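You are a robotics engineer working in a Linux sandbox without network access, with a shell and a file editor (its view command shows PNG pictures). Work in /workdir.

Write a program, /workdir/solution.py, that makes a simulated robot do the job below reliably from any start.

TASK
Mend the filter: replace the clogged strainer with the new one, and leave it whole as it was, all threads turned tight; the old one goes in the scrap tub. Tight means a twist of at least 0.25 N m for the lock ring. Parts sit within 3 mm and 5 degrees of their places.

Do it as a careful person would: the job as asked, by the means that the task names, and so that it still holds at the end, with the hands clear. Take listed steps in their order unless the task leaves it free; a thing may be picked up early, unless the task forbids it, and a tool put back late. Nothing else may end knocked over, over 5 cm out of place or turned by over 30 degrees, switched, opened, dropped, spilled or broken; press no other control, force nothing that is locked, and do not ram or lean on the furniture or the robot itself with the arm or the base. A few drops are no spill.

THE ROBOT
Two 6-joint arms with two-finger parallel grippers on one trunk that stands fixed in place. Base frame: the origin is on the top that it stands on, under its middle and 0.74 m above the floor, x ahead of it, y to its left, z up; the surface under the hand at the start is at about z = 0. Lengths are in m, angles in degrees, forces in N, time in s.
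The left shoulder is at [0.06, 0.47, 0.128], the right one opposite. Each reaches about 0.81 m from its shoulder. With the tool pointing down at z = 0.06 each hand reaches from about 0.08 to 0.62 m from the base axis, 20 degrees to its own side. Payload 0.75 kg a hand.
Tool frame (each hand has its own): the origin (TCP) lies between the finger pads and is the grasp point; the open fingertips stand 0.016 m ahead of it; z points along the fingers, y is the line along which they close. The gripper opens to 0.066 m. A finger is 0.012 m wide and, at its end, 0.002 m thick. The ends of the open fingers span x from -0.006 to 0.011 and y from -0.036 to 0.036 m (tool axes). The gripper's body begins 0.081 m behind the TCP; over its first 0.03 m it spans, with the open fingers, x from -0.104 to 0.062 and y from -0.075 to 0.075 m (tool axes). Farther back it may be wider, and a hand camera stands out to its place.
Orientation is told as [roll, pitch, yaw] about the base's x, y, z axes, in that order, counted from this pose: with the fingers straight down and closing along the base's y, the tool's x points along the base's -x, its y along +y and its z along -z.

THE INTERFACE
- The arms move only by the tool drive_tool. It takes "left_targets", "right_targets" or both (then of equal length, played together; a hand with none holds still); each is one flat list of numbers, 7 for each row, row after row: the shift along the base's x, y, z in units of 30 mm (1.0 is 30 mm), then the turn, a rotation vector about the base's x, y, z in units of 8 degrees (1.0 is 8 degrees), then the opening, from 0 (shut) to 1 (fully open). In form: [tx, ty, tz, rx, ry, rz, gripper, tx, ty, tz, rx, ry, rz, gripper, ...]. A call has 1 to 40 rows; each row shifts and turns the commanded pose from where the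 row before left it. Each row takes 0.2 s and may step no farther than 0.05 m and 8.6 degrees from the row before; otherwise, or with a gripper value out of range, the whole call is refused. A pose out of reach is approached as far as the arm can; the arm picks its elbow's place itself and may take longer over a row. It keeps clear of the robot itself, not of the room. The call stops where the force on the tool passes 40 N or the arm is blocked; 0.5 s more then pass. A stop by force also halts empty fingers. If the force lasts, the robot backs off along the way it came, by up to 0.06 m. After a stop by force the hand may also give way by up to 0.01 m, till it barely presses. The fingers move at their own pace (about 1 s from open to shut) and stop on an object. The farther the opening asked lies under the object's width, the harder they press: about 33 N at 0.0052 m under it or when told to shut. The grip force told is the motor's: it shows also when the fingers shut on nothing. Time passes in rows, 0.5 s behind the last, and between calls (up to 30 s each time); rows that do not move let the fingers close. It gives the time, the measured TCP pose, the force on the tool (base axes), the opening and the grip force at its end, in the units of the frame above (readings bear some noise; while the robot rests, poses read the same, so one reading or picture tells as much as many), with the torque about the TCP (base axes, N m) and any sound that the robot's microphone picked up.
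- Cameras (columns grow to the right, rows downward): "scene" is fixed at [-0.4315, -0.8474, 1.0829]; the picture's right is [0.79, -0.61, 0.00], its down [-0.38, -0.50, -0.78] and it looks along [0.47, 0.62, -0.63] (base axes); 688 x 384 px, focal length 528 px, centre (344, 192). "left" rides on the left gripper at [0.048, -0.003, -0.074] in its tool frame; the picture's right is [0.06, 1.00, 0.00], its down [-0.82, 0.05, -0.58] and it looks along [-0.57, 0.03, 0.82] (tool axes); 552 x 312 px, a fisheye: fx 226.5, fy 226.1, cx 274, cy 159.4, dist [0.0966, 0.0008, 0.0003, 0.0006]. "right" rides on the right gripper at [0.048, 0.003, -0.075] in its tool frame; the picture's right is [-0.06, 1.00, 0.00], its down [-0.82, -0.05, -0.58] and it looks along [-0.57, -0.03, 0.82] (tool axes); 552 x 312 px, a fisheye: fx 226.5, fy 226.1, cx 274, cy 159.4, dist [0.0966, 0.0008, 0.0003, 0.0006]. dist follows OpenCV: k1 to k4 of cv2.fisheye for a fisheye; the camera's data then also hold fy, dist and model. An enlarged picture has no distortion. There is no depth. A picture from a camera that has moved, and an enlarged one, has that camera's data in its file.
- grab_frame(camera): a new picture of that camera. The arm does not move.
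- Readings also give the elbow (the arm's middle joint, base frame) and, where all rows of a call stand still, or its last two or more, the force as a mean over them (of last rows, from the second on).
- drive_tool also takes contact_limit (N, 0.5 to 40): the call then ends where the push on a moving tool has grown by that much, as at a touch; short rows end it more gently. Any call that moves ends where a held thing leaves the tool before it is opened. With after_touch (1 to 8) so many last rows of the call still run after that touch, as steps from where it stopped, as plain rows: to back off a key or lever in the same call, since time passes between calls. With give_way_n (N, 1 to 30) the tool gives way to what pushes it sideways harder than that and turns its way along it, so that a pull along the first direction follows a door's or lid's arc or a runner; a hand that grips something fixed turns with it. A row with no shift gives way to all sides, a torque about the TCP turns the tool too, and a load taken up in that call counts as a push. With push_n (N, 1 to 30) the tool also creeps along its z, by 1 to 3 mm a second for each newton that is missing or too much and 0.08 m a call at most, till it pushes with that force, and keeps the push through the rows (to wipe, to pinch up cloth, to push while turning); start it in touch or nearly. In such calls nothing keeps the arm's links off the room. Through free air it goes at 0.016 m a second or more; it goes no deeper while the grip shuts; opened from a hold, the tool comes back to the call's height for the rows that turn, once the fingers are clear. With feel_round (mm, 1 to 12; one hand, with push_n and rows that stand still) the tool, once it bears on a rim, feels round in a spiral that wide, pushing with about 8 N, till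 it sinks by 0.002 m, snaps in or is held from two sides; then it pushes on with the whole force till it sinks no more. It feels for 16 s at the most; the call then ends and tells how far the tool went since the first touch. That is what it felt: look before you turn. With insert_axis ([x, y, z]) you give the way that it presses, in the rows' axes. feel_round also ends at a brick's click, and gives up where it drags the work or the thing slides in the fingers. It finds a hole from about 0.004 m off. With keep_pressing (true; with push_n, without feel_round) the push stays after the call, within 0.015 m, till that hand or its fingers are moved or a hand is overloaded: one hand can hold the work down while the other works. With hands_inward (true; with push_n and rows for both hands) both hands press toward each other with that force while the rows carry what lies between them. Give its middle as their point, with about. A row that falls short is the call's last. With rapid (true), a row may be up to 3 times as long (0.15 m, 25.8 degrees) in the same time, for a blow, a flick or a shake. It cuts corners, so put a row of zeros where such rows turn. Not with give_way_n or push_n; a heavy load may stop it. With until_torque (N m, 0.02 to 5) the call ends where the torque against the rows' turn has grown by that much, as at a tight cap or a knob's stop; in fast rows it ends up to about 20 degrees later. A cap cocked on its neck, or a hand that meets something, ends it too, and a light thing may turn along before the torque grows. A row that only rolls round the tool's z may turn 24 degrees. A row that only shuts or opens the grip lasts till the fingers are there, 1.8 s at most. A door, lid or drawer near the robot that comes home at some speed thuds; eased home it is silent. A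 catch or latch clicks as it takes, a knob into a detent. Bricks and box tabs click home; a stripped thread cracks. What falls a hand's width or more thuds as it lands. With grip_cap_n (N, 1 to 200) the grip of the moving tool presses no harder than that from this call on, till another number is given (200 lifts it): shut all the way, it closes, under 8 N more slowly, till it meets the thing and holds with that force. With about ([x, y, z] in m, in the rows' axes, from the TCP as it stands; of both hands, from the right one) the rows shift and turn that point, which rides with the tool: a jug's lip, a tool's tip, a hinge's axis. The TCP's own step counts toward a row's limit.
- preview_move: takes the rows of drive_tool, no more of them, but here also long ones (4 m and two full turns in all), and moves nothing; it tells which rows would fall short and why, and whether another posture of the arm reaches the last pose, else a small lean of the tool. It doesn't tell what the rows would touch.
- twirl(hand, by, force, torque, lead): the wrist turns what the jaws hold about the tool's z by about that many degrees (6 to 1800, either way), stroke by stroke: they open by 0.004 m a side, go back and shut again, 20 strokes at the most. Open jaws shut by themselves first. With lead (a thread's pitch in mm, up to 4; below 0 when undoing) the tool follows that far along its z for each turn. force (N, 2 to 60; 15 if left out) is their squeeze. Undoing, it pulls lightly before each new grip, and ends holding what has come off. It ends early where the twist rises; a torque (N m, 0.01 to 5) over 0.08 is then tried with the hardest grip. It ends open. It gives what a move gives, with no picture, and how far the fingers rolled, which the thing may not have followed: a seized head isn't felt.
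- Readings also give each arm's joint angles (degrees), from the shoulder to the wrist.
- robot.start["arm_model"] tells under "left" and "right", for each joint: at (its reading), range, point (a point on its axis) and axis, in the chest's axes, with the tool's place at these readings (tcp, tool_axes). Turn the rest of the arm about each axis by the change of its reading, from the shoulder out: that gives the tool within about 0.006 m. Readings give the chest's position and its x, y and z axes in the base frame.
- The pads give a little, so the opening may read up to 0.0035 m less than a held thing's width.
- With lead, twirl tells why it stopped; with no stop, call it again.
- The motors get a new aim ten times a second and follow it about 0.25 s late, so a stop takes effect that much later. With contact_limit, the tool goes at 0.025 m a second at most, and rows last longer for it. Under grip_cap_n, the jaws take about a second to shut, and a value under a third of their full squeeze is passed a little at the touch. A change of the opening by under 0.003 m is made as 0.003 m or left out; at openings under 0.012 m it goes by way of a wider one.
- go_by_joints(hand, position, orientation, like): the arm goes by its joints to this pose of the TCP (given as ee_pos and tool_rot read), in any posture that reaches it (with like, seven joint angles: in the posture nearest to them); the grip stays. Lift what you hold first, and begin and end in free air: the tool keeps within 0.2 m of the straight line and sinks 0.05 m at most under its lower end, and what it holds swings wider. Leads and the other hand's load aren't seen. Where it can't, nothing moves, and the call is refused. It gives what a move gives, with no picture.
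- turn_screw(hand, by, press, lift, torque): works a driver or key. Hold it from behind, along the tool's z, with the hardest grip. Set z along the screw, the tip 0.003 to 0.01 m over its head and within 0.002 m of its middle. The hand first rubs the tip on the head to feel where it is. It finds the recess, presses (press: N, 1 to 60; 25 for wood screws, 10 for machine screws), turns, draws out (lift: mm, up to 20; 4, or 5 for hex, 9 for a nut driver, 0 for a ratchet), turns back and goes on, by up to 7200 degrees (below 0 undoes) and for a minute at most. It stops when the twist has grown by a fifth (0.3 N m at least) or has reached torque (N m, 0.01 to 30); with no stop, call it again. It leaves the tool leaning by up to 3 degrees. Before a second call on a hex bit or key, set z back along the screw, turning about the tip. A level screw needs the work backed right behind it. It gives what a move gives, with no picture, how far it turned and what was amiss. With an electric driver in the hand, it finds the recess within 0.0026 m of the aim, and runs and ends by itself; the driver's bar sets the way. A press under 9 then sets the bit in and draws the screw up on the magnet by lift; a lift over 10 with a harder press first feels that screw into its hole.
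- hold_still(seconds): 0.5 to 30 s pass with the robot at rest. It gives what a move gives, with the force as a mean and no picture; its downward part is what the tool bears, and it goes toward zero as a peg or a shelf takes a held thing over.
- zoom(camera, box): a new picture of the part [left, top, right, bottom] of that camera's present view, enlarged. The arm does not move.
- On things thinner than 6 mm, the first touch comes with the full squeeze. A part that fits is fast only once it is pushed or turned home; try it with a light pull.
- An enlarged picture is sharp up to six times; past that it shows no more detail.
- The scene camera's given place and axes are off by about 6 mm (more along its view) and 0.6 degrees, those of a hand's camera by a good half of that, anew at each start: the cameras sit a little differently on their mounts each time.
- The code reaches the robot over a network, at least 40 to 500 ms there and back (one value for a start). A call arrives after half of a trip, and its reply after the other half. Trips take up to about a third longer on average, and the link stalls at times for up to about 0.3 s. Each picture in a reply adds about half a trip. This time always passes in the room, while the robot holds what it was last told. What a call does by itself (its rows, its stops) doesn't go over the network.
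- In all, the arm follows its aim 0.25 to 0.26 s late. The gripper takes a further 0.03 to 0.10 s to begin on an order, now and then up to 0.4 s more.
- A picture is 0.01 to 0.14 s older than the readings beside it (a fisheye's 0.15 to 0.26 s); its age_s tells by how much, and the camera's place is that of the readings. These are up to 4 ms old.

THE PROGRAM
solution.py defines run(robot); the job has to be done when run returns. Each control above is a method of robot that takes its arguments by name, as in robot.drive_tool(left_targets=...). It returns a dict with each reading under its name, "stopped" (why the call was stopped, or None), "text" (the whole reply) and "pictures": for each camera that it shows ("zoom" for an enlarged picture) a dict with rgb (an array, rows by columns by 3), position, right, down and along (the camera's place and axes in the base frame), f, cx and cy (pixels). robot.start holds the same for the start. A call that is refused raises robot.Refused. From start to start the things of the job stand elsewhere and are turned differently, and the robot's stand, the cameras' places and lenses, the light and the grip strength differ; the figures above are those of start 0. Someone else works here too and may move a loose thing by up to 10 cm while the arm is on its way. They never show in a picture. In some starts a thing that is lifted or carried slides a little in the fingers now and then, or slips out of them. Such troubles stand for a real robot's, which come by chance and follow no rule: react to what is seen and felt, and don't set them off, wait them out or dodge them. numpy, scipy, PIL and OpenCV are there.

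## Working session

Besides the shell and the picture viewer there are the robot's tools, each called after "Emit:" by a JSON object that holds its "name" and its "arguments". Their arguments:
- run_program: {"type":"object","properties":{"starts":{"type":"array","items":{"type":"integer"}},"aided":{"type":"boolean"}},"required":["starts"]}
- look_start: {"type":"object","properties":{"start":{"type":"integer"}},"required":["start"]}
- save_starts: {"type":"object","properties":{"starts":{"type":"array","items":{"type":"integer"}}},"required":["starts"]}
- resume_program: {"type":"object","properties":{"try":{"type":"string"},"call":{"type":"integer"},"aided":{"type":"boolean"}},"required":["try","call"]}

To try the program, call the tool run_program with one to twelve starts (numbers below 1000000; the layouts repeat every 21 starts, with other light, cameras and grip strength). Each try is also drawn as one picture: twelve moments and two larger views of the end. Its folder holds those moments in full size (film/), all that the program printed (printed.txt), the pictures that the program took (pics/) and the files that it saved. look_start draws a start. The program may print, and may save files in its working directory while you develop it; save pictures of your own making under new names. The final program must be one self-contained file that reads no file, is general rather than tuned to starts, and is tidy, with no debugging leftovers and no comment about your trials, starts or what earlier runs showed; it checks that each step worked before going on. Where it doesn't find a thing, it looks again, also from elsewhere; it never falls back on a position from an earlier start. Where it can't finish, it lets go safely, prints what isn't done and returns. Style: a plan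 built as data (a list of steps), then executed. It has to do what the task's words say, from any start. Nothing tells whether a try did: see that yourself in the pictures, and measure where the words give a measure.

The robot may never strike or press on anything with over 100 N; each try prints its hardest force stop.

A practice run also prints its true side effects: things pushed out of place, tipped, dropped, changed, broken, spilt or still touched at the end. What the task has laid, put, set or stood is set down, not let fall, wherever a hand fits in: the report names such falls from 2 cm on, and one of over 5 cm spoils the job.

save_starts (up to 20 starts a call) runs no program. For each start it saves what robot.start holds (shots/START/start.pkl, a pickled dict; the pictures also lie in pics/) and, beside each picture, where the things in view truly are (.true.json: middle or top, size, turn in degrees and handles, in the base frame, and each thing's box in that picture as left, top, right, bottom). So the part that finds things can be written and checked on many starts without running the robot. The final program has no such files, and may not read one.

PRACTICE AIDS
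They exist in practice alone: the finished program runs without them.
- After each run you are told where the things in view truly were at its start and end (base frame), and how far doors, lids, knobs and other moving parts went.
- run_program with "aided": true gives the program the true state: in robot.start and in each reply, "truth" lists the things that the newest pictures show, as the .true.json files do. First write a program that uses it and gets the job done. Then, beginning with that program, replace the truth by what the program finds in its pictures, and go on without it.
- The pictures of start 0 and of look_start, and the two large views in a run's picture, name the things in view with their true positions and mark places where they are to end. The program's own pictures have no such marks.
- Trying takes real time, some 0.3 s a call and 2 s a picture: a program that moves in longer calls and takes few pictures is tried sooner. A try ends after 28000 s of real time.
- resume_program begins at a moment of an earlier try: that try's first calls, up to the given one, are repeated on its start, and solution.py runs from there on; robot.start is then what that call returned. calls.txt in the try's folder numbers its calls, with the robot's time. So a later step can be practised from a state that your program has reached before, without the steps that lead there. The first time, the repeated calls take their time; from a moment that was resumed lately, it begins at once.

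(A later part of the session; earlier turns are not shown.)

```bash
cd /workdir; cat src/4arm.py; cat src/1geo.py
```

```text
# ---------------------------------------------------------------------------------------- arms

JOINTS = [0, 1, 3, 4, 5, 6]
ROW_UNITS = np.repeat([30 * MM, 8 * DEG], 3)
FULL_OPENING = 66 * MM
PAD = np.array([2.7, 0, 8]) * MM  # the middle of the pads' ends, in the tool's frame
STRAIGHT_WRIST = 12 * DEG
LEFTMOST_ELBOW = 0.552
# A joint rests off its aim by its sag per N m of load, and trails it by its play and its drag per N m.
SERVO_SAG = np.array([0, 0.15, 0.14, 0.3, 0.45, 0]) * DEG
SERVO_PLAY = np.array([0.25, 0.23, 0.33, 0, 0, 0.19]) * DEG
SERVO_DRAG = np.array([0, 0.044, 0.01, 0, 0, 0]) * DEG
MOST_DRIFT = 2.5 * DEG


def eased(steps):
    """Shares of a way, slow at both ends and no more than 1 / steps apart on average."""
    shares = np.linspace(0, 1, int(1.25 * steps) + 2)[1:]
    return shares - 0.4 * np.sin(2 * np.pi * shares) / (2 * np.pi)


class Finger:
    """A finger as the hand's camera sees it."""

    def __init__(self, arm, side):
        self.arm, self.side, self.solids = arm, side, FINGERS[side]

    def pose(self, mean=None):
        return self.arm.pose(mean) @ frame((0, self.side * self.arm.opening / 2, 0))

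    def unknowns(self):
        return self.arm.unknowns()


class Arm:
    """An arm's kinematics, the errors of its readings, and moves that allow for soft joints."""

    def __init__(self, robot, belief, side, team):
        self.robot, self.belief, self.side, self.team = robot, belief, side, team
        model, chest = robot.start["arm_model"][side], np.array(robot.start["chest position"])
        self.home = np.array(model["at"])[JOINTS] * DEG
        self.limits = np.array(model["range"])[JOINTS] * DEG
        self.pivots = np.array(model["point"])[JOINTS] + chest
        self.axes = unit(np.array(model["axis"])[JOINTS])
        self.rest = frame(model["tcp"] + chest,
                          Rotation.from_matrix(np.array(model["tool_axes"]).T).as_rotvec())
        self.shoulder = self.pivots[1]
        tool, axes, pivots = self.chain(np.zeros(6))
        self.upper_arm, self.forearm = pivots[2] - pivots[1], length(pivots[4] - pivots[2])
        self.wrist, self.sense = length(tool[:3, 3] - pivots[4]), np.sign(axes[0, 2])
        belief.reset(side + " joints", np.array([1.2, 1.2, 1.5, 2.5, 2.5, 2.5]) * DEG)
        belief.reset(side + " give", np.array([0, 0.1, 0.15, 0, 0.5, 0]) * DEG)
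        belief.reset(side + " slack", doubt(0.5, 0.5, 0.5, 0.3, 0.3, 0.3))
        belief.reset(side + " mount", doubt(2.3, 2.3, 4.2, 0.3, 0.3, 0.3))
        self.fingers = [Finger(self, 1), Finger(self, -1)]
        self.told, self.known = None, {}
        self.read(robot.start)
        self.lens = View(robot.start["pictures"][side])
        self.mount = inverse(self.told) @ self.lens.told
        self.grip = 1.0
        self.resync()

    # Kinematics

    def chain(self, angles):
        """The tool's pose and the joints' axes and pivots at these angles."""
        link, axes, pivots = np.eye(4), np.zeros((6, 3)), np.zeros((6, 3))
        for i, angle in enumerate(angles - self.home):
            axes[i], pivots[i] = link[:3, :3] @ self.axes[i], carry(link, self.pivots[i])
            joint = frame(turn=self.axes[i] * angle)
            joint[:3, 3] = self.pivots[i] - joint[:3, :3] @ self.pivots[i]
            link = link @ joint
        return link @ self.rest, axes, pivots

    def solve(self, pose, angles):
        """The joint angles for a pose, nearest to the given ones, and whether they reach it."""
        for _ in range(30):
            tool, axes, pivots = self.chain(angles)
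            error = gap(tool, pose)
            if np.abs(error).max() < 2e-5:
                break
            jacobian = np.vstack([np.cross(axes, tool[:3, 3] - pivots).T, axes.T])
            step = np.linalg.solve(jacobian.T @ jacobian + 1e-5 * np.eye(6), jacobian.T @ error)
            angles = np.clip(angles + step * min(1, 0.4 / np.abs(step).max()), *self.limits.T)
        return angles, np.abs(error).max() < 5e-4

    def posture(self, pose):
        """The joint angles for a pose with the elbow up and the forearm rolled least, or None."""
        wrist = carry(pose, -UP * self.wrist) - self.shoulder
        upper, fore, span = length(self.upper_arm), self.forearm, length(wrist)
        if not 0.12 < span < upper + fore - 0.006:
            return None
        slope = np.arctan2(length(wrist[:2]), wrist[2])
        first = slope - np.arccos((span ** 2 + upper ** 2 - fore ** 2) / (2 * span * upper))
        second = slope + np.arccos((span ** 2 + fore ** 2 - upper ** 2) / (2 * span * fore))
        first -= np.arctan2(self.upper_arm[0], self.upper_arm[2])
        left = inverse(frame(turn=UP * heading(wrist)) @ frame(turn=(0, second, 0))) @ pose
        roll = wrapped(2 * heading(left[:3, 2])) / 2
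        left = frame(turn=-UP * roll) @ left
        angles = np.array([heading(wrist), first, second - first, roll,
                           np.arctan2(left[0, 2], left[2, 2]), np.arctan2(left[1, 0], left[1, 1])])
        angles[[0, 3, 5]] *= self.sense
        free = (angles > self.limits[:, 0] + 8 * DEG) & (angles < self.limits[:, 1] - 8 * DEG)
        return angles if free.all() and self.elbow_free(angles) else None

    def elbow_free(self, angles):
        """Whether the elbow is bent, and clear of the wall at the table's left end."""
        return angles[2] > 25 * DEG and self.chain(angles)[2][2, 1] < LEFTMOST_ELBOW

    def eased_into_reach(self, pose):
        """The pose, with the fingers leaning outwards as far as it takes to bring it well within reach."""
        axis = level(self.bearing(pose[:3, 3]) - 90 * DEG)
        for lean in range(0, 26, 5):
            leaning = moved(pose, turn=axis * lean * DEG)
            if self.posture(moved(leaning, UP * 8 * MM)) is not None:
                return leaning
        return pose

    def awkwardness(self, *poses):
        """A cost for a way through poses that twists the wrist or nears a stretched or singular posture."""
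        postures = [self.posture(pose) for pose in poses]
        if any(angles is None for angles in postures):
            return np.inf
        _, _, elbow, roll, pitch, spin = np.transpose(postures) / DEG
        if np.ptp(np.sign(pitch)) or np.abs(pitch).min() < 8:
            return np.inf
        outreach = np.array([length((carry(pose, -UP * self.wrist) - self.shoulder)[:2]) for pose in poses])
        strains = [(55 - elbow) / 12, (20 - np.abs(pitch)) / 10, (0.16 - outreach) / 0.03]
        return ((roll / 40) ** 2 + (spin / 90) ** 2 + (np.clip(strains, 0, None) ** 2).sum(0)).max()

    def load(self, angles):
        """The torque of the arm's own weight on each joint."""
        tool, axes, pivots = self.chain(angles)
        masses = [(2, 0.8, pivots[1] + pivots[2]), (3, 0.8, pivots[2] + pivots[4]),
                  (6, 1.1, pivots[4] + tool[:3, 3])]
        return sum((np.arange(6) < joints) * (np.cross(ends / 2 - pivots, -9.81 * mass * UP) * axes).sum(1)
                   for joints, mass, ends in masses)

    def stretch(self, start, end):
        """The length of a move between two postures, turns counted as ways."""
        shift = length(self.chain(end)[0][:3, 3] - self.chain(start)[0][:3, 3])
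        return max(shift, np.abs(end - start).max() / (220 * DEG))

    def bearing(self, point):
        return heading(point - self.shoulder)

    # Where the hand truly is

    def read(self, reply):
        """Take in a reply's readings; the farther the hand has gone, the less its last slack holds."""
        before = self.told
        turn = Rotation.from_euler("xyz", reply[self.side + "_tool_rot"], degrees=True)
        self.told = frame(reply[self.side + "_ee_pos"], turn.as_rotvec()) @ TOOL_DOWN
        self.angles = self.solve(self.told, np.array(reply[self.side + "_joint angles"])[JOINTS] * DEG)[0]
        self.weight, self.known = self.load(self.angles), {}
        self.opening = reply[self.side + "_opening"]
        self.force = np.array(reply.get(self.side + "_mean force", reply[self.side + "_force"]))
        self.torque = np.array(reply[self.side + "_ft_torque"])
        if before is not None:
            way = length(gap(before, self.told) * [1, 1, 1, 0.15, 0.15, 0.15])
            self.belief.fade(self.side + " slack", np.exp(-way / 0.1))

    def misreading(self, weight, mean=None):
        value = self.belief.value
        return value(self.side + " joints", mean) + value(self.side + " give", mean) * weight

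    def pose(self, mean=None):
        """The tool's true pose, as far as the errors of the readings are known."""
        error = self.misreading(self.weight, mean)
        key = error.tobytes()
            self.known[key] = self.chain(self.angles + error)[0]
        return self.known[key] @ self.belief.offset(self.side + " slack", mean)

    def lineage(self):
        return [self]

    def unknowns(self):
        return [self.side + name for name in (" joints", " give", " slack")]

    def camera(self, mean=None):
        return self.pose(mean) @ self.mount @ self.belief.offset(self.side + " mount", mean)

    def camera_unknowns(self):
        return self.unknowns() + [self.side + " mount"]

    def readings_for(self, pose, angles):
        """The joint readings at which the hand truly has this pose, and whether it can."""
        error = self.misreading(self.load(angles))
        true, reached = self.solve(pose @ inverse(self.belief.offset(self.side + " slack")), angles + error)
        return true - self.misreading(self.load(true - error)), reached

    # Moves

    def resync(self):
        """Take the motors' aim to be where it just holds the arm."""
        self.strain, self.drift = np.zeros(6), np.zeros(6)
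        self.aim = self.chain(self.angles - SERVO_SAG * self.weight)[0]

    def call(self, control, **arguments):
        """Use a control of the robot; returns why it stopped early or fell short, if it did."""
        self.reply = getattr(self.robot, control)(**arguments)
        for arm in self.team.values():
            arm.read(self.reply)
        stop = self.reply["stopped"] or ("out of reach" in self.reply["text"] and "out of reach")
        if stop:
            self.resync()
        return stop

    def check(self, stop):
        if stop:
            raise Trouble(f"the {self.side} arm was stopped: {stop}")

    def motors_for(self, angles, before):
        """The motors' aim that pulls each joint through its friction, from before to these readings."""
        load = self.load(angles)
        play = SERVO_PLAY + SERVO_DRAG * np.abs(load)
        self.strain = np.clip(self.strain + 12 * (angles - before), -play, play)
        return angles + self.strain - SERVO_SAG * load - self.drift

    def learn(self, before, wanted):
        """After a free move, put the miss down to the friction as far as it can be, and the rest to drift."""
        play = SERVO_PLAY + SERVO_DRAG * np.abs(self.weight)
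        strain = wanted + self.strain - self.angles
        slid = (self.angles - before) * np.sign(self.strain) > 0.1 * DEG
        self.strain = np.where(slid, self.strain, np.clip(strain, -play, play))
        self.drift = self.drift + 0.55 * (self.strain - strain)
        if np.abs(self.drift).max() > MOST_DRIFT:
            self.resync()

    def drive(self, waypoints, free=True, rest=1, **options):
        """Lead the joints through readings; returns the stop, if any."""
        aims, steps, start = [self.aim], [], self.angles
        for angles, before in zip(waypoints, [start, *waypoints]):
            aims.append(self.chain(self.motors_for(angles, before))[0])
            step = gap(*aims[-2:])
            parts = int(max(length(step[:3]) / 0.048, length(step[3:]) / (8.4 * DEG))) + 1
            steps += [step / parts] * parts
        steps += [np.zeros(6)] * rest
        for first in range(0, len(steps), 40):
            batch = steps[first:first + 40]
            targets = [float(value) for step in batch for value in (*step / ROW_UNITS, self.grip)]
            rows = {self.side + "_targets": targets}
            if len(steps) > 8 and "fall short" in self.robot.preview_move(**rows)["text"]:
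                return "out of reach"
            for step in batch:
                self.aim = moved(self.aim, step[:3], step[3:])
            stop = self.call("drive_tool", **rows, **options)
            if stop:
                return stop
        if waypoints and free:
            self.learn(start, waypoints[-1])
        return None

    def leap(self, angles):
        """Go to these readings by the joints alone."""
        motors = self.motors_for(angles, self.angles)
        aim = self.chain(motors)[0]
        turn = Rotation.from_matrix((aim @ TOOL_DOWN)[:3, :3]).as_euler("xyz", degrees=True)
        self.check(self.call("go_by_joints", hand=self.side, position=aim[:3, 3].tolist(),
                             orientation=turn.tolist(), like=np.insert(motors / DEG, 2, 0).tolist()))
        self.aim = aim

    def follow(self, path):
        """Follow joint readings; rows cannot lead the wrist through straight, so it leaps there."""
        pitches = np.array([angles[4] for angles in path]) * np.sign(self.angles[4])
        if (pitches < 0).any():
            crossing = np.argmax(pitches < 0)
            before = np.flatnonzero(pitches[:crossing] > STRAIGHT_WRIST).max(initial=-1)
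            after = np.flatnonzero(pitches < -STRAIGHT_WRIST).min(initial=len(path) - 1)
            self.check(self.drive(path[:before + 1], rest=0))
            self.leap(path[after])
            self.follow(path[after + 1:])
        else:
            self.check(self.drive(path))

    def line(self, start, end, angles, speed):
        """Joint readings that lead the pads straight, eased at both ends; the wrist rolls the way it can."""
        start, end = start @ frame(PAD), end @ frame(PAD)
        shift, tip = end[:3, 3] - start[:3, 3], swing(start[:3, 2], end[:3, 2])
        roll = heading((inverse(moved(start, turn=tip)) @ end)[:3, 0])
        for roll in (roll, roll - np.sign(roll) * 2 * np.pi):
            waypoints = [angles]
            for share in eased(max(length(shift), np.hypot(length(tip), roll) / (220 * DEG)) / speed):
                pose = moved(start, share * shift, share * tip) @ frame(turn=UP * share * roll)
                readings, reached = self.readings_for(pose @ frame(-PAD), waypoints[-1])
                if not reached:
                    break
                waypoints.append(readings)
            else:
                return waypoints[1:]
        raise Trouble(f"the {self.side} arm cannot reach there")

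    def route(self, poses, speed=0.03):
        waypoints = [self.angles]
        for start, end in zip([self.pose(), *poses], poses):
            waypoints += self.line(start, end, waypoints[-1], speed)
        return waypoints[1:]

    def go(self, *poses, speed=0.03, **options):
        self.check(self.drive(self.route(poses, speed), **options))

    def settle(self, pose, tip=(0, 0, 0), tries=3):
        """Nudge the joints till a point that rides on the hand is where the pose has it."""
        for _ in range(tries):
            miss = length(carry(pose, tip) - carry(self.pose(), tip))
            if miss < 1.2 * MM and length(gap(self.pose(), pose)[3:]) < 0.9 * DEG:
                return
            wanted = self.readings_for(pose, self.angles)[0] - self.angles
            wanted[np.abs(wanted) < 0.08 * DEG] = 0
            self.check(self.drive([self.angles + wanted / 2, self.angles + wanted]))

    def set_fingers(self, opening, **options):
        self.grip = min(1.0, opening / FULL_OPENING)
        return self.drive([], **options)
"""Replace the strainer of a magnetic filter with two arms and their hand cameras.

Poses are 4 x 4 matrices in the base frame, in metres and radians; outlines of parts are in mm.
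"""
from collections import namedtuple
from itertools import combinations, product

import cv2
import numpy as np
from scipy.spatial import ConvexHull
from scipy.spatial.transform import Rotation

MM = 0.001
DEG = np.pi / 180
UP = np.array([0.0, 0.0, 1.0])
TOOL_DOWN = np.diag([-1.0, 1.0, -1.0, 1.0])


class Trouble(Exception):
    """A step did not work."""


# ------------------------------------------------------------------------------------ geometry

def frame(place=(0, 0, 0), turn=(0, 0, 0)):
    """The pose at a place, turned by a rotation vector."""
    pose = np.eye(4)
    pose[:3, :3] = cv2.Rodrigues(np.array(turn, float))[0]
    pose[:3, 3] = place
    return pose


def inverse(pose):
    back = np.eye(4)
    back[:3, :3] = pose[:3, :3].T
    back[:3, 3] = -pose[:3, :3].T @ pose[:3, 3]
    return back


def carry(pose, points):
    return np.asarray(points, float) @ pose[:3, :3].T + pose[:3, 3]


def gap(start, end):
    """The shift and the rotation vector, in base axes, that lead from one pose to another."""
    turn = Rotation.from_matrix(end[:3, :3] @ start[:3, :3].T).as_rotvec()
    return np.r_[end[:3, 3] - start[:3, 3], turn]


def moved(pose, shift=(0, 0, 0), turn=(0, 0, 0), about=None):
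    """The pose turned about a point (its own origin by default) and shifted, in base axes."""
    about = pose[:3, 3] if about is None else np.asarray(about)
    return frame(about + shift, turn) @ frame(-about) @ pose


def length(vector):
    return np.linalg.norm(vector, axis=-1)


def unit(vector):
    return vector / (length(vector)[..., None] + 1e-12)


def swing(start, end):
    """The smallest rotation vector that turns one direction into another."""
    normal = np.cross(start, end)
    return unit(normal) * np.arctan2(length(normal), np.dot(start, end))


def heading(vector):
    return np.arctan2(vector[1], vector[0])


def wrapped(angle):
    return (angle + np.pi) % (2 * np.pi) - np.pi


def level(angle):
    return np.array([np.cos(angle), np.sin(angle), 0.0])


def upright(pose):
    return abs(pose[2, 2]) > 0.7


def tool_pose(place, facing, lean=0.0):
    """Fingers down, the camera looking towards `facing`, the fingertips leaning that way."""
    return frame(place, UP * facing) @ frame(turn=(0, -lean, 0)) @ TOOL_DOWN


def doubt(*sizes):
    """The spread of a pose: along its x, y and z in mm, then about them in degrees."""
    return np.pad(sizes, (0, 6 - len(sizes))) * np.repeat([MM, DEG], 3)


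class Belief:
    """A joint Gaussian estimate of named groups of unknowns, each kept in units of its spread."""

    def __init__(self):
        self.mean, self.cov = np.zeros(0), np.zeros((0, 0))
        self.slots, self.spread = {}, {}

    def reset(self, name, spread):
        if name not in self.slots:
            self.slots[name] = np.arange(len(spread)) + len(self.mean)
            self.mean = np.pad(self.mean, (0, len(spread)))
            self.cov = np.pad(self.cov, (0, len(spread)))
        self.spread[name] = np.array(spread, float)
        self.fade(name, 0.0)

    def fade(self, name, keep):
        """Keep only a share of what is known about a group."""
        slots = self.slots[name]
        self.mean[slots] *= keep
        self.cov[slots] *= keep
        self.cov[:, slots] *= keep
        self.cov[slots, slots] += 1 - keep ** 2

    def loosen(self, name, spread):
        """Allow that a group has changed by about this much."""
        free = self.spread[name] > 0
        slots = self.slots[name][free]
        self.cov[slots, slots] += (spread[free] / self.spread[name][free]) ** 2

    def value(self, name, mean=None):
        return (self.mean if mean is None else mean)[self.slots[name]] * self.spread[name]

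    def offset(self, name, mean=None):
        value = self.value(name, mean)
        return frame(value[:3], value[3:])

    def free(self, names):
        return np.concatenate([self.slots[n][self.spread[n] > 0] for n in dict.fromkeys(names)])

    def condition(self, slots, mean, cov):
        """Take over a new estimate of some unknowns and pass it on to the others."""
        old = self.cov[np.ix_(slots, slots)]
        gain = np.linalg.solve(old, self.cov[slots]).T
        self.mean = self.mean + gain @ (mean - self.mean[slots])
        self.cov = self.cov - gain @ (old - cov) @ gain.T
        self.cov = (self.cov + self.cov.T) / 2
```

```bash
cd /workdir; cat src/2shapes.py src/2zparts.py; cat dev/cfg.sh dev/build.sh; ls dev; cat dev/off.py; cat w/t6.py; cat w/t7.py
```

```text
# -------------------------------------------------------------------------------------- shapes

PAINTS = {
    "wood": (185, 150, 95), "red": (190, 25, 22), "blue": (15, 50, 135), "grey": (135, 135, 135),
    "black": (25, 23, 21), "white": (215, 210, 200), "mesh": (170, 168, 162), "bore": (80, 78, 74),
    "slate": (55, 66, 76), "hole": (12, 14, 16), "dirt": (95, 48, 20), "yellow": (175, 150, 32),
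}
PAINT_NAMES = list(PAINTS)
PAINT_COLOURS = np.array(list(PAINTS.values()), float)


def paint_codes(*names):
    return [PAINT_NAMES.index(name) for name in names]


def stepped(start, end, step=16 * MM):
    return np.linspace(start, end, int(length(end - start) / step) + 2)


class Lathe:
    """A solid of revolution about z, from rows of radius, height and the paint from there on."""

    def __init__(self, *rows):
        self.corners = np.array([row[:2] for row in rows], float) * MM
        paints = [rows[0][2]]
        for row in rows[1:-1]:
            paints.append(row[2] if len(row) > 2 else paints[-1])
        self.paints = np.array(paint_codes(*paints))
        self.start, self.end = self.corners[:-1], self.corners[1:]
        run = self.end - self.start
        self.flat = np.abs(run[:, 1]) < 1e-7
        self.slope = np.where(self.flat, 0, run[:, 0] / np.where(self.flat, 1, run[:, 1]))
        self.waist = self.start[:, 0] - self.slope * self.start[:, 1]
        self.low, self.high = np.minimum(self.start, self.end), np.maximum(self.start, self.end)
        radius, heights = self.corners[:, 0].max(), self.corners[:, 1]
        self.box = np.array([(x, y, z) for x in (-radius, radius) for y in (-radius, radius)
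                             for z in (heights.min(), heights.max())])
        self.cloud = np.array([r * level(angle) + z * UP for start, end in zip(self.start, self.end)
                               for r, z in stepped(start, end)[1:] for angle in np.arange(8) * 45 * DEG])

    def distance(self, points):
        """How far each point lies outside it, its hollows counted as filled."""
        out = length(points[:, None, :2]) - self.high[:, 0]
        up = np.maximum(self.low[:, 1] - points[:, 2:], points[:, 2:] - self.high[:, 1])
        return (np.hypot(out.clip(0), up.clip(0)) + np.maximum(out, up).clip(None, 0)).min(1)

    def hit(self, eye, rays):
        """The distance to the first face along each ray, and that face."""
        rise, girth = rays[:, 2:], self.waist + self.slope * eye[2]
        a = (rays[:, :2] ** 2).sum(1)[:, None] - (self.slope * rise) ** 2
        b = (rays[:, :2] @ eye[:2])[:, None] - self.slope * rise * girth
        with np.errstate(all="ignore"):
            root = np.sqrt(b * b - a * (eye[:2] @ eye[:2] - girth ** 2))
            wall = np.stack([(-b - root) / a, (-b + root) / a])
            z = eye[2] + wall * rise
            inside = (z >= self.low[:, 1]) & (z <= self.high[:, 1]) & (wall > 0)
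            wall = np.where(inside, wall, np.inf).min(0)
            disc = (self.start[:, 1] - eye[2]) / rise
            r = np.hypot(eye[0] + disc * rays[:, :1], eye[1] + disc * rays[:, 1:2])
            inside = (r >= self.low[:, 0]) & (r <= self.high[:, 0]) & (disc > 0)
        far = np.where(self.flat, np.where(inside, disc, np.inf), wall)
        return far.min(1), far.argmin(1)

    def edges(self, eye, spacing):
        """Points on its rims and on its contour as seen from the eye, with their tangents."""
        points, tangents = [], []
        for r, z in self.corners[self.corners[:, 0] > 0]:
            a = np.linspace(0, 2 * np.pi, max(16, int(2 * np.pi * r / spacing)), endpoint=False)
            points.append(np.c_[r * np.cos(a), r * np.sin(a), np.full(len(a), z)])
            tangents.append(np.c_[-np.sin(a), np.cos(a), np.zeros(len(a))])
        for i in np.flatnonzero(~self.flat):
            cosine = (self.waist[i] + self.slope[i] * eye[2]) / max(np.hypot(*eye[:2]), 1e-9)
            count = int(length(self.end[i] - self.start[i]) / spacing)
            if abs(cosine) < 1 and count:
                line = np.linspace(self.start[i], self.end[i], 2 * count + 1)[1::2]
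                for a in heading(eye) + np.array([1, -1]) * np.arccos(cosine):
                    points.append(line[:, :1] * level(a) + line[:, 1:] * UP)
                    tangents.append(np.tile(self.slope[i] * level(a) + UP, (count, 1)))
        return np.vstack(points), unit(np.vstack(tangents))


class Block:
    """A convex solid, from its corners and the pairs of corners whose edges show."""

    def __init__(self, corners, lines, paint):
        self.box, self.lines = np.array(corners, float) * MM, lines
        planes = ConvexHull(self.box).equations
        self.planes = planes[np.unique(planes.round(5), axis=0, return_index=True)[1]]
        self.paints = np.array(paint_codes(paint) * len(self.planes))
        self.cloud = np.vstack([self.box] + [stepped(*ends)[1:-1] for ends in combinations(self.box, 2)])

    def distance(self, points):
        return (points @ self.planes[:, :3].T + self.planes[:, 3]).max(1)

    def hit(self, eye, rays):
        facing = rays @ self.planes[:, :3].T
        with np.errstate(all="ignore"):
            far = -(self.planes[:, :3] @ eye + self.planes[:, 3]) / facing
        entry = np.where(facing < 0, far, -np.inf)
        first, last = entry.max(1), np.where(facing > 0, far, np.inf).min(1)
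        return np.where((first < last) & (first > 0), first, np.inf), entry.argmax(1)

    def edges(self, eye, spacing):
        points, tangents = [np.zeros((0, 3))], [np.zeros((0, 3))]
        for i, j in self.lines:
            count = max(1, int(length(self.box[j] - self.box[i]) / spacing))
            points.append(np.linspace(self.box[i], self.box[j], 2 * count + 1)[1::2])
            tangents.append(np.tile(self.box[j] - self.box[i], (count, 1)))
        return np.vstack(points), unit(np.vstack(tangents))


def cuboid(x, y, z, paint="black", shown=""):
    """A block between two values along each axis; its edges along the named axes show."""
    lines = [(i, i + bit) for axis, bit in zip("xyz", (4, 2, 1)) if axis in shown
             for i in range(8) if not i & bit]
    return Block(list(product(x, y, z)), lines, paint)


def finger_shapes(side):
    """One finger in tool axes, its inner face at y = 0: the tip, and the root behind it."""
    tip = [(7.8, 1.8, 16.5), (7.8, 0, 16.5), (-2.05, 0, 16.5), (-2.05, 1.8, 16.5)]
    middle = [(15.85, 20.4, -25), (12, 4, -25), (-16.95, 4, -25), (-16.95, 20.4, -25)]
    root = [(24, 34, -55), (24, 7, -55), (-28, 7, -55), (-28, 34, -55)]
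    return [Block([(x, side * y, z) for x, y, z in corners], lines, "black") for corners, lines
            in ((tip + middle, [(0, 1), (1, 2), (2, 6), (0, 4)]), (middle + root, []))]


FINGERS = {side: finger_shapes(side) for side in (1, -1)}
HAND = [cuboid((-28, 28), (-75, 75), (-111, -81)), cuboid((-28, 28), (-50, 50), (-81, -55)),
        cuboid((40, 62), (-15, 15), (-95, -69)), cuboid((-107, -65), (-22, 22), (-125, -82)),
        cuboid((-28, 28), (-36, 36), (-230, -111))]

CANISTER = Lathe((36, 0, "black"), (36, 5.8), (28.8, 11), (28.8, 100.7), (24.9, 100.7), (24.9, 114),
                 (23.8, 116), (21.9, 116), (19.7, 114.2, "hole"), (19.7, 12), (0, 12))
RING = Lathe((26.5, 17, "blue"), (26.5, 0), (29.6, 0), (29.6, 21), (22.2, 21), (22.2, 17))
LID = Lathe((0, 0, "grey"), (25, 0), (25, 3), (21.8, 3), (21.8, 38), (20.8, 39))
KNOB = Lathe((20, 39, "red"), (21.3, 39), (21.3, 51.6), (17.9, 55.8), (0, 55.8))
ROD = Lathe((0, -66.2, "grey"), (3.6, -66.2), (6.5, -63.5), (6.5, 0))
SHEATH = Lathe((0, 0, "black"), (7.7, 0), (11.4, 4), (11.4, 83.8), (12.3, 83.8), (14.8, 87.7), (14.8, 92),
               (17.9, 92), (17.9, 93.8), (16.6, 95.1), (12.4, 95.1), (12.4, 110), (9.7, 110),
               (7.7, 108, "hole"), (7.7, 10), (0, 10))
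NEW_STRAINER, OLD_STRAINER = (
    Lathe((15.4, 0, band), (16.9, 0), (18.5, 1.6), (18.5, 16), (17.8, 16, mesh), (17.8, 104, band),
          (18.5, 104), (18.5, 118.4), (16.9, 120), (15.4, 120, bore), (15.4, 0))
    for band, mesh, bore in (("white", "mesh", "bore"), ("dirt", "dirt", "hole")))
PLATE = cuboid((-100, 100), (-100, 100), (0, 9), "slate", "xy")
WIDE_SOCKET = Lathe((21, 9, "slate"), (21, 54), (15.6, 54), (12.6, 50.8, "hole"), (12.6, 9))
NARROW_SOCKET = Lathe((16.5, 9, "slate"), (16.5, 54), (11.3, 54), (8.3, 50.8, "hole"), (8.3, 9))
STUB = Lathe((13.3, 9, "slate"), (13.3, 20), (0, 20))
TUB_FLOOR = cuboid((-84, 84), (-54, 54), (0, 4), "yellow")
TUB_MOUTH = cuboid((-90, 90), (-60, 60), (46, 50), "yellow")
TUB_WALLS = [Block(carry(frame(turn=UP * quarter * 90 * DEG),
                         list(product((out - 3, out), (-half, half), (0, 50)))), [(5, 7)], "yellow")
             for quarter, (out, half) in enumerate([(90, 44), (60, 74)] * 2)]
VALVES = Lathe((72, 0, "wood"), (72, 55))
LEAFLET_ROOM = Block([(x, y, z) for front, z in ((115, 0), (195, 275)) for x in (front, 450)
                      for y in (-170, 400)], [], "white")
TRUNK = Lathe((45, 0, "black"), (45, 80), (20, 80), (20, 600))
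#!/bin/bash
# cfg.sh "python statements" : build the debug runner with these settings
cd /workdir; python3 - "$1" <<'P'
import sys
open('w/run.py','w').write(open('dev/full.py').read().replace('#CFG',sys.argv[1]))
P
dev/build.sh w/run.py
#!/bin/bash
cd /workdir; if [ -z "$1" ]; then cat src/*.py | grep -v '^ *\(state\|say\)(' > solution.py; else cat src/*.py dev/dbg.py "$@" > solution.py; fi; python3 -m py_compile solution.py
all.py
base.py
build.sh
cfg.sh
dbg.py
e1.py
e10.py
e11.py
e12.py
e13.py
e15.py
e16.py
e2.py
e20.py
e21.py
e22.py
e23.py
e3.py
e4.py
e5.py
e6.py
e7.py
e8.py
e9.py
ed.py
f.py
full.py
g.json
last.sh
lg.sh
m.py
mkck.py
mont.py
off.py
shapes.py
shp.py
shp6.py
sv.py
tru.py
vis.py
import sys,glob,os; sys.path.insert(0,'/workdir/dev')
from mont import mont
exec(''.join(open(f).read() for f in sorted(glob.glob('/workdir/src/*.py'))+['/workdir/dev/dbg.py']))
del print
def say(*a): print(*a)
DBG['save']=False
def loadpic(f):
    p=json.load(open(f[:-4]+'.json')); p['rgb']=cv2.imread(f)[:,:,::-1].copy(); return p
class Fake:
    def __init__(s,run):
        s.log=pickle.load(open(run+'/log.pkl','rb')); s.start=dict(s.log[0][2]); s.start['pictures']={c:loadpic(f'{run}/pics/000_{c}.png') for c in ('left','right','scene')}
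        files=sorted(glob.glob(run+'/pics/*.png'))[3:]; s.shots=[]; last=dict(s.log[0][2]); k=0
        for i,(n,kw,d) in enumerate(s.log[1:],1):
            last={**last,**d}
            if n in('zoom','grab_frame'): s.shots.append(dict(file=files[k],h=kw['camera'],r=last,call=i)); k+=1
        s.truth={t['name']:t for t in s.log[0][2].get('truth',[]) if 'centre' in t}
class Replay:
    """plays a run's logged replies from a call on"""
    class Refused(Exception): pass
    def __init__(s,run,call):
        s.F=Fake(run); s.i=call; s.start=s.F.start; s.files={x['call']:x['file'] for x in s.F.shots}
    def __getattr__(s,n):
        def g(**kw):
            s.i+=1; name,kw0,r=s.F.log[s.i]
            if name!=n: raise EOFError(f'diverged at {s.i}: {name} logged, {n} asked')
            r=dict(r)
            if n in('zoom','grab_frame'): r['pictures']={'zoom' if n=='zoom' else kw0['camera']:loadpic(s.files[s.i])}
            return r
        return g
def replay(run,start,call):
    rb=Log(Replay(f'/workdir/runs/{run:03d}_start{start}',call)); DBG['rb']=rb; return restore(rb,run,call,start)
def loadrec(path):
    class U(pickle.Unpickler):
        def persistent_load(s,p): return None if p[0]=='robot' else globals()[p[1]]
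    npic,belief,arm,things,others,good,tries,truth=U(open(path,'rb')).load()
    f=sorted(glob.glob(os.path.dirname(path)+'/pics/*.png'))[3:][npic-1]
    return belief,View(loadpic(f)),arm,things,others,good,tries,truth
import sys; sys.path.insert(0,'dev'); sys.path.insert(0,'w')
from off import *
def load(s):
    T={}
    for f in glob.glob(f'shots/{s}/pics/*.true.json'):
        for t in json.load(open(f))['things']:
            if 'centre' in t: T[t['name']]=t
    return T
F=Fake('runs/018_start1')
def desc(A,tool): 
    q=A.posture(tool); return f"f{np.degrees(heading(tool[:3,1]))-90:.0f} l{np.degrees(np.arccos(-tool[2,2])):.0f}"
for s in map(int,sys.argv[1:]):
    T=load(s); J=Job(F); C=J.cell; th=J.things; C.missing=set(); t0=time.time()
    c=T.get('filter canister',T.get('red magnet')); th['canister'].put(frame([*c['centre'][:2],0]),doubt(1,1))
    b=T['service board']; th['board'].put(frame([*b['centre'][:2],0],UP*(b['yaw']+90)*DEG),doubt(1,1))
    b=T['scrap tub']; th['tub'].put(frame([*b['centre'][:2],0],UP*(b['yaw'])*DEG),doubt(1,1))
    b=T['strainer']; th['new strainer'].put(frame(b['centre'],UP*(b['yaw']+90)*DEG)@frame(turn=(0,b['tilt']*DEG,0))@frame(-UP*.06),doubt(1,1))
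    out=[]
    if os.environ.get("FENCE"): J.fence_leaflet()
    cost,p=J.station(J.right,grasp_pose(.083,85),[th['canister'].pose()],0,.066,th['canister']); out.append(f"hold {cost:.1f} {desc(J.right,p@grasp_pose(.083,85)) if p is not None else ''}")
    out.append(f"turn {J.left.awkwardness(tool_pose(th['canister'].point(.18),J.left.bearing(th['canister'].point()))):.1f}")
    for act,*a in [x for st in PLAN for x in st.actions]:
        if act is Job.stand_up and not upright(th[a[1]].pose()): act,a=Job.move,a+['board']
        if act is Job.move:
            A,part,seat=C.arms[a[0]],th[a[1]],SEATS[a[1],a[2]]
            try:
                g,g0=J.choose_grasp(A,part,seat); cost,p=J.seat_station(A,g0,part,seat)
                c0=J.station(A,g,[part.pose()],J.depth_of(part),GRIPS[part.name].width+PLAY,part)[0] if upright(part.pose()) else A.awkwardness(part.pose()@g)
                out.append(f"{a[1][:3]} {desc(A,part.pose()@g)} {c0:.0f}>{cost:.0f}")
            except Trouble as e: out.append(f'{a[1]} NONE')
            part.put(seat.poses[0] if a[2]!='board' or p is None else inverse(th['board'].pose())@p,doubt(1,1),th[seat.holder]); out[-1]+=' '+desc(A,p@g0)+str((part.base[:2,3]*1e3).round()) if a[2]=='board' and p is not None else ''
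            if a[1]=='lid': J.ring.put(frame(UP*(RING_HANGING if a[2]!='canister' else -.0054)),doubt(1),part)
    print(s,' | '.join(out),f'{time.time()-t0:.1f}s')
import sys; sys.path.insert(0,'dev'); sys.path.insert(0,'w')
from off import *
import off
def load(s):
    T={}
    for f in glob.glob(f'shots/{s}/pics/*.true.json'):
        for t in json.load(open(f))['things']:
            if 'centre' in t: T[t['name']]=t
    return T
F=Fake('runs/018_start1')
def put(A,q): A.angles=np.array(q); A.known={}; A.weight=A.load(A.angles)
out=[]
def follow(A,path):
    cloud=np.vstack([hand_cloud(A.opening),C.load_cloud(A)]); ob=C.obstacles(A)
    g=min(clearances(carry(A.chain(q)[0],cloud),ob).min() for q in path); y=max(A.chain(q)[2][2,1] for q in path)
    out.append(f"{g*1e3:.0f}/{y*1e3-500:.0f}/{len(path)}"); put(A,path[-1])
Arm.follow=follow
def trav(A,p):
    try: C.travel(A,p)
    except Trouble as e: out.append('FAIL:'+str(e)[-8:]); q=A.posture(p); q is not None and put(A,q)
for s in map(int,sys.argv[1:]):
    T=load(s); J=Job(F); C=J.cell; th=J.things; C.missing=set(); t0=time.time(); out=[]; L,R=J.left,J.right
    c=T.get('filter canister',T.get('red magnet')); th['canister'].put(frame([*c['centre'][:2],0]),doubt(1,1))
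    b=T['service board']; th['board'].put(frame([*b['centre'][:2],0],UP*(b['yaw']+90)*DEG),doubt(1,1))
    b=T['scrap tub']; th['tub'].put(frame([*b['centre'][:2],0],UP*(b['yaw'])*DEG),doubt(1,1))
    b=T['strainer']; th['new strainer'].put(frame(b['centre'],UP*(b['yaw']+90)*DEG)@frame(turn=(0,b['tilt']*DEG,0))@frame(-UP*.06),doubt(1,1))
    put(R,R.posture(lookout(*RESTS['right']))); put(L,L.posture(lookout(*LOOKOUTS['left'][0]))); rest=lookout(*RESTS['left'])
    J.fence_leaflet(); trav(L,rest)
    g=grasp_pose(.083,85); cost,p=J.station(R,g,[th['canister'].pose()],0,.066,th['canister']); put(R,R.posture(p@g))
    low=heading(-R.pose()[:3,2])+48*DEG; trav(L,L.eased_into_reach(backed(J.over_ring(low)))); put(L,L.posture(L.eased_into_reach(backed(J.over_ring(min(low+140*DEG,L.bearing(th['canister'].point())+155*DEG)))))); trav(L,rest)
    put(R,R.posture(lookout(*RESTS['right'])))
    for n,h in (('lid','narrow socket'),('sheath','wide socket')): J.seat_in(th[n],SEATS[n,h],SEATS[n,h].poses[0])
    part,seat=th['old strainer'],SEATS['old strainer','tub']; out.append('|')
    gg=J.choose_grasp(L,part,seat)
    if not gg: print(s,'NO GRASP'); continue
    g,g0=gg; trav(L,L.eased_into_reach(backed(part.pose()@g))); tool=part.pose()@g
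    put(L,L.posture(tool)); part.put(inverse(L.pose())@part.pose()@g@inverse(g0),IN_HAND,L); L.opening=.036
    put(L,L.posture(moved(tool,UP*.116))); cost,p=J.seat_station(L,g0,part,seat)
    trav(L,moved(p,UP*.127)@g0); put(L,L.posture(p@g0)); J.seat_in(part,seat,inverse(th['tub'].pose())@p); L.opening=.055; y=L.chain(L.angles)[2][2,1]
    put(L,L.posture(L.eased_into_reach(backed(p@g0)))); trav(L,rest); out.append(f'| lean {np.degrees(np.arccos(-g0[2,2])):.0f} cost {cost:.0f} y{y*1e3:.0f} |')
    for pl in LOOKOUTS['left']: trav(L,lookout(*pl))
    trav(L,rest)
    print(s,*out,f'{time.time()-t0:.0f}s')
```

```bash
cd /workdir; ls runs | tail -22; cat runs/053_start55/printed.txt; echo; cat runs/053_start96/printed.txt; ls runs/053_start96; ls shots; cat dev/dbg.py dev/full.py
```

```text
045_start48
045_start75
045_start78
045_start81
045_start85
046_start48
047_start48
048_start48
049_start48
050_start48
051_start48
052_start48
053_start20
053_start42
053_start44
053_start55
053_start58
053_start59
053_start60
053_start69
053_start73
053_start96
Trying to undo the ring and take off the lid with the magnet: the canister is not where it was
Trying to undo the ring and take off the lid with the magnet: the canister is not where it was
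Trying to undo the ring and take off the lid with the magnet: the canister is not where it was
Trying to undo the ring and take off the lid with the magnet: the canister is not where it was
Trying to undo the ring and take off the lid with the magnet: the canister is nowhere to be seen
Trying to undo the ring and take off the lid with the magnet: no room to hold the canister
Trying to undo the ring and take off the lid with the magnet: the canister is nowhere to be seen
Trying to undo the ring and take off the lid with the magnet: the canister is nowhere to be seen
Not done: undo the ring and take off the lid with the magnet; take out the sheath; lay the clogged strainer in the tub; put the new strainer in; put the sheath back; put the lid back with the magnet; tighten the ring; clear the hands

Trying to undo the ring and take off the lid with the magnet: the new strainer is not seen over the board
Trying to undo the ring and take off the lid with the magnet: the canister is not where it was
Trying to lay the clogged strainer in the tub: no way to hold the old strainer
Trying to lay the clogged strainer in the tub: no way to hold the old strainer
Trying to lay the clogged strainer in the tub: no way to hold the old strainer
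Trying to lay the clogged strainer in the tub: no way to hold the old strainer
Trying to lay the clogged strainer in the tub: no way to hold the old strainer
Trying to lay the clogged strainer in the tub: no way to hold the old strainer
Trying to lay the clogged strainer in the tub: no way to hold the old strainer
Trying to lay the clogged strainer in the tub: no way to hold the old strainer
Not done: lay the clogged strainer in the tub; put the new strainer in; put the sheath back; put the lid back with the magnet; tighten the ring; clear the hands
calls.txt
film
film.png
pics
printed.txt
solution.py
0
1
10
11
12
13
14
15
16
17
18
19
2
21
22
23
3
33
36
39
4
43
5
6
64
7
8
9


# ---- development aids
import pickle, time, json, traceback
np.set_printoptions(precision=4, suppress=True, linewidth=170)
def say(*a):
    with open('out.txt','a') as f: print(*a,file=f)
class Log:
    def __init__(s,robot):
        s.r=robot; s.start=robot.start; s.Refused=robot.Refused; s.log=[('start',{},s.strip(robot.start))]; s.truth={}; s.npic=0; s.take(robot.start)
    def take(s,r):
        for t in r.get('truth') or []:
            if 'centre' in t: s.truth[t['name']]=t
    def strip(s,r):
        d={k:v for k,v in r.items() if k!='pictures'}
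        d['pictures']={c:{k:v for k,v in p.items() if k!='rgb'} for c,p in r.get('pictures',{}).items()}
        return d
    def __getattr__(s,n):
        f=getattr(s.r,n)
        def g(**kw):
            r=f(**kw); s.npic+=n in('zoom','grab_frame'); s.log.append((n,kw,s.strip(r))); s.take(r); s.last=r
            extra=[l for l in r['text'].split('\n') if not l.strip().startswith(('stops so far','stopped in','left_','right_','time_s','chest','head','left joints','right joints'))]
            extra=[l for l in extra if 'so far' not in l]
            extra=[l for l in extra if 'every row' not in l]
            if n not in('zoom','grab_frame') and (r.get('stopped') or extra): say('   #',callno(),n,r.get('stopped'),extra)
            return r
        return g
    def save(s):
        pickle.dump(s.log,open('log.pkl','wb')); pickle.dump(DBG['servo'],open('servo.pkl','wb'))
def callno(): return (len(DBG['rb'].log)-1+DBG.get('base',0)) if DBG['rb'] else 0
def draw(view,o):
    im=view.rgb[:,:,::-1].copy()
    if len(o.pixels):
        off,cl=o.matches(3)
        for p,a,b in zip(o.pixels,off,cl): cv2.circle(im,tuple(np.round(p*16).astype(int)),16,(0,255,0) if abs(a)<1.5 and b>.2 else (255,0,255),-1,cv2.LINE_AA,4)
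    return im
_fit=fit; DBG={'n':0,'save':True,'rb':None,'servo':[],'ims':[]}
def fit(belief,view,arm,things,others,good,tries):
    t=time.time(); rel=lambda: inverse(arm.pose())@things[0].pose(); a=rel()
    if DBG['save'] and DBG.get('rec') and good<1:
        with open(f"rec{DBG['n']+1:03d}.pkl",'wb') as f: Pk(f).dump((DBG['rb'].npic,belief,arm,things,others,good,tries,dict(DBG['rb'].truth)))
    m=_fit(belief,view,arm,things,others,good,tries); d=gap(a,rel()); DBG['n']+=1
    say(f"  fit{DBG['n']} c{callno()}",arm.side[0].upper(),getattr(things[0],'name','finger'),f'{m:.2f}','' if m>good else 'trial' if good>1 else 'FAIL',(d[:3]*1e3).round(1),(d[3:5]/DEG).round(1),f'{time.time()-t:.1f}s')
    if good<1:
        im=draw(view,Outline(view,arm.camera(),things,others,belief.mean)); cv2.putText(im,f"{DBG['n']} {getattr(things[0],'name','finger')} {m:.2f}",(5,540),0,0.8,(255,255,255),2)
        if DBG['save']: cv2.imwrite(f"fit{DBG['n']:03d}.jpg",im,[1,85])
        else: DBG['ims'].append(im)
    return m
def state(arm,tag,goal=None):
    P=arm.pose(); e='' if goal is None else f"miss {(gap(goal,P)[:3]*1e3).round(1)} {(gap(goal,P)[3:]/DEG).round(1)}"
    say(f"[{callno()}] {tag} {arm.side} p",(P[:3,3]*1e3).round(1),e,'F',arm.force.round(1),'T',arm.torque.round(2),'o',round(arm.opening*1e3,1))
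def tr(rb,*names):
    say('   truth',' | '.join(f"{n} {(np.array(t['centre'])*1e3).round().astype(int)} y{t['yaw']:.0f} t{t['tilt']}" for n,t in rb.truth.items() if any(k in n for k in names)))
class Pk(pickle.Pickler):
    def persistent_id(s,o):
        if isinstance(o,Log): return ('robot',)
        if isinstance(o,np.ndarray) and o.ndim==3 and o.size>100000: return ('robot',)
        if isinstance(o,type) and globals().get(o.__name__) is o: return ('g',o.__name__)
        if isinstance(o,(Lathe,Block)):
            for k,v in globals().items():
                if v is o: return ('g',k)
        return None
def ckpt(C,name=''):
    n=callno()
    with open(f'ck{n}.pkl','wb') as f: Pk(f).dump((C,DBG['rb'].truth))
    say('CKPT',name,'call',n)
def restore(rb,run,n,start='*'):
    import glob
    class U(pickle.Unpickler):
        def persistent_load(s,p): return rb if p[0]=='robot' else globals()[p[1]]
    C,t=U(open(glob.glob(f'/workdir/runs/{run:03d}_start{start}/ck{n}.pkl')[0],'rb')).load(); DBG['base']=n; rb.truth={**t,**rb.truth}
    return C
_call=Arm.call
def _c(self,control,**kw):
    r=_call(self,control,**kw)
    DBG['servo'].append(dict(n=callno(),side=self.side,aim=self.aim.copy(),angles=self.angles.copy(),F=self.force.copy(),T=self.torque.copy(),stopped=r,opening=self.opening))
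    return r
Arm.call=_c

TRUE={'lid':('filter lid',19.5),'sheath':('magnet sheath',55),'old strainer':('clogged strainer',60),'new strainer':('strainer',60),'canister':('filter canister',58),'board':('service board',27),'tub':('scrap tub',25)}
def relative(part,holder):
    T=DBG['rb'].truth; head=holder.lineage()[-1]
    if TRUE[part.name][0] in T and TRUE[head.name][0] in T:
        a,b=(np.array(T[TRUE[t.name][0]]['centre']) for t in(part,head)); e=part.point(TRUE[part.name][1]*MM)-head.point(TRUE[head.name][1]*MM)
        say('      est-true',((e-(a-b))/MM).round(1),'tilt',T[TRUE[part.name][0]]['tilt'],round(float(np.degrees(np.arccos(part.pose()[2,2]))),1))
def print(*a,**k):
    import builtins
    if k: builtins.print(*a,**k)
    else: builtins.print(*a); say('!!',callno(),*a) if DBG['rb'] else None
RESUME=None   # (run, call, start)
STOP=99
TRIES=8
DROP={}   # part -> share of the carrying path at which the fingers open
JUST=False
MOVE={}
DBG['rec']=True
#CFG
_follow=Arm.follow
def _drop(self,part):
    say('DROP',part.name,(part.point()*1e3).round()); self.set_fingers(self.opening+0.012); self.set_fingers(0.0); self.call('hold_still',seconds=3); DBG['rb'].grab_frame(camera='scene')
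    say('   landed',' | '.join(f"{n} {(np.array(t['centre'])*1e3).round().astype(int)} y{t['yaw']:.0f} t{t['tilt']}" for n,t in DBG['rb'].truth.items() if n not in('leaflet','plug')))
    raise Trouble('dropped on purpose')
def _f(self,path):
    J=DBG.get('J'); held=J.cell.family(self)[:1] if J else []
    if held and 0<DROP.get(held[0].name,0)<=1 and len(path)>8:
        share=DROP.pop(held[0].name); _follow(self,path[:max(1,int(share*len(path)))]); _drop(self,held[0])
    return _follow(self,path)
Arm.follow=_f
_leave=Job.leave
def _l(self,arm):
    held=self.cell.family(arm)[:1]
    if held and DROP.get(held[0].name,0)>1 and arm in self.ways_out and self.ways_out[arm][2,3]-arm.pose()[2,3]>0.03:
        arm.go(moved(arm.pose(),UP*MM*DROP.pop(held[0].name),(0.1,0.05,0)),speed=0.015,free=False); _drop(arm,held[0])
    _leave(self,arm)
Job.leave=_l
def _shift(t):
    t=t.lineage()[-1]
    if t.name in MOVE: t.base=moved(t.base,np.r_[MOVE.pop(t.name),0]*MM); say('SHIFTED BELIEF',t.name)
_reach=Job.reach; _set=Job.set_down
def _rr(self,arm,thing,*a): _shift(thing); return _reach(self,arm,thing,*a)
def _ss(self,arm,part,seat): _shift(self.things[seat.holder]); return _set(self,arm,part,seat)
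Job.reach=_rr; Job.set_down=_ss
_recover=Job.recover
def _r(self):
    ckpt((self,DBG['step'],'recover'),'recover'); _recover(self); tr(DBG['rb'],'lid','ring','sheath','strainer','canister')
Job.recover=_r
def run(robot):
    rb=Log(robot); DBG['rb']=rb
    try:
        if RESUME:
            J,first,*again=restore(rb,*RESUME); C=Cell.__new__(Cell); C.belief,C.things,C.searches,C.missing=Belief(),{},{},set(); furnish(C)
            for t,q in C.searches.items(): J.cell.searches[J.things[t.name]]=q
            for n,t in C.things.items():
                if n in J.things: J.things[n].solids,J.things[n].box,J.things[n].cloud=t.solids,t.box,t.cloud
            if again: PLAN[first]=Step(PLAN[first].title,[(lambda j,once=[1]: once and once.pop() and _recover(j),)]+PLAN[first].actions)
        else: J,first=Job(rb),0
        DBG['J']=J
        for i,step in list(enumerate(PLAN))[first:STOP]:
            say('==',i,step.title,'call',callno()); ckpt((J,i)); DBG['step']=i
            ok=attempt(J,step); tr(rb,'canister','lid','ring','magnet','strainer')
            if not ok: print('GAVE UP',i); break
        else: print('DONE'); ckpt((J,STOP))
    except Exception: say(traceback.format_exc()); print('CRASH')
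    finally: rb.save()
```

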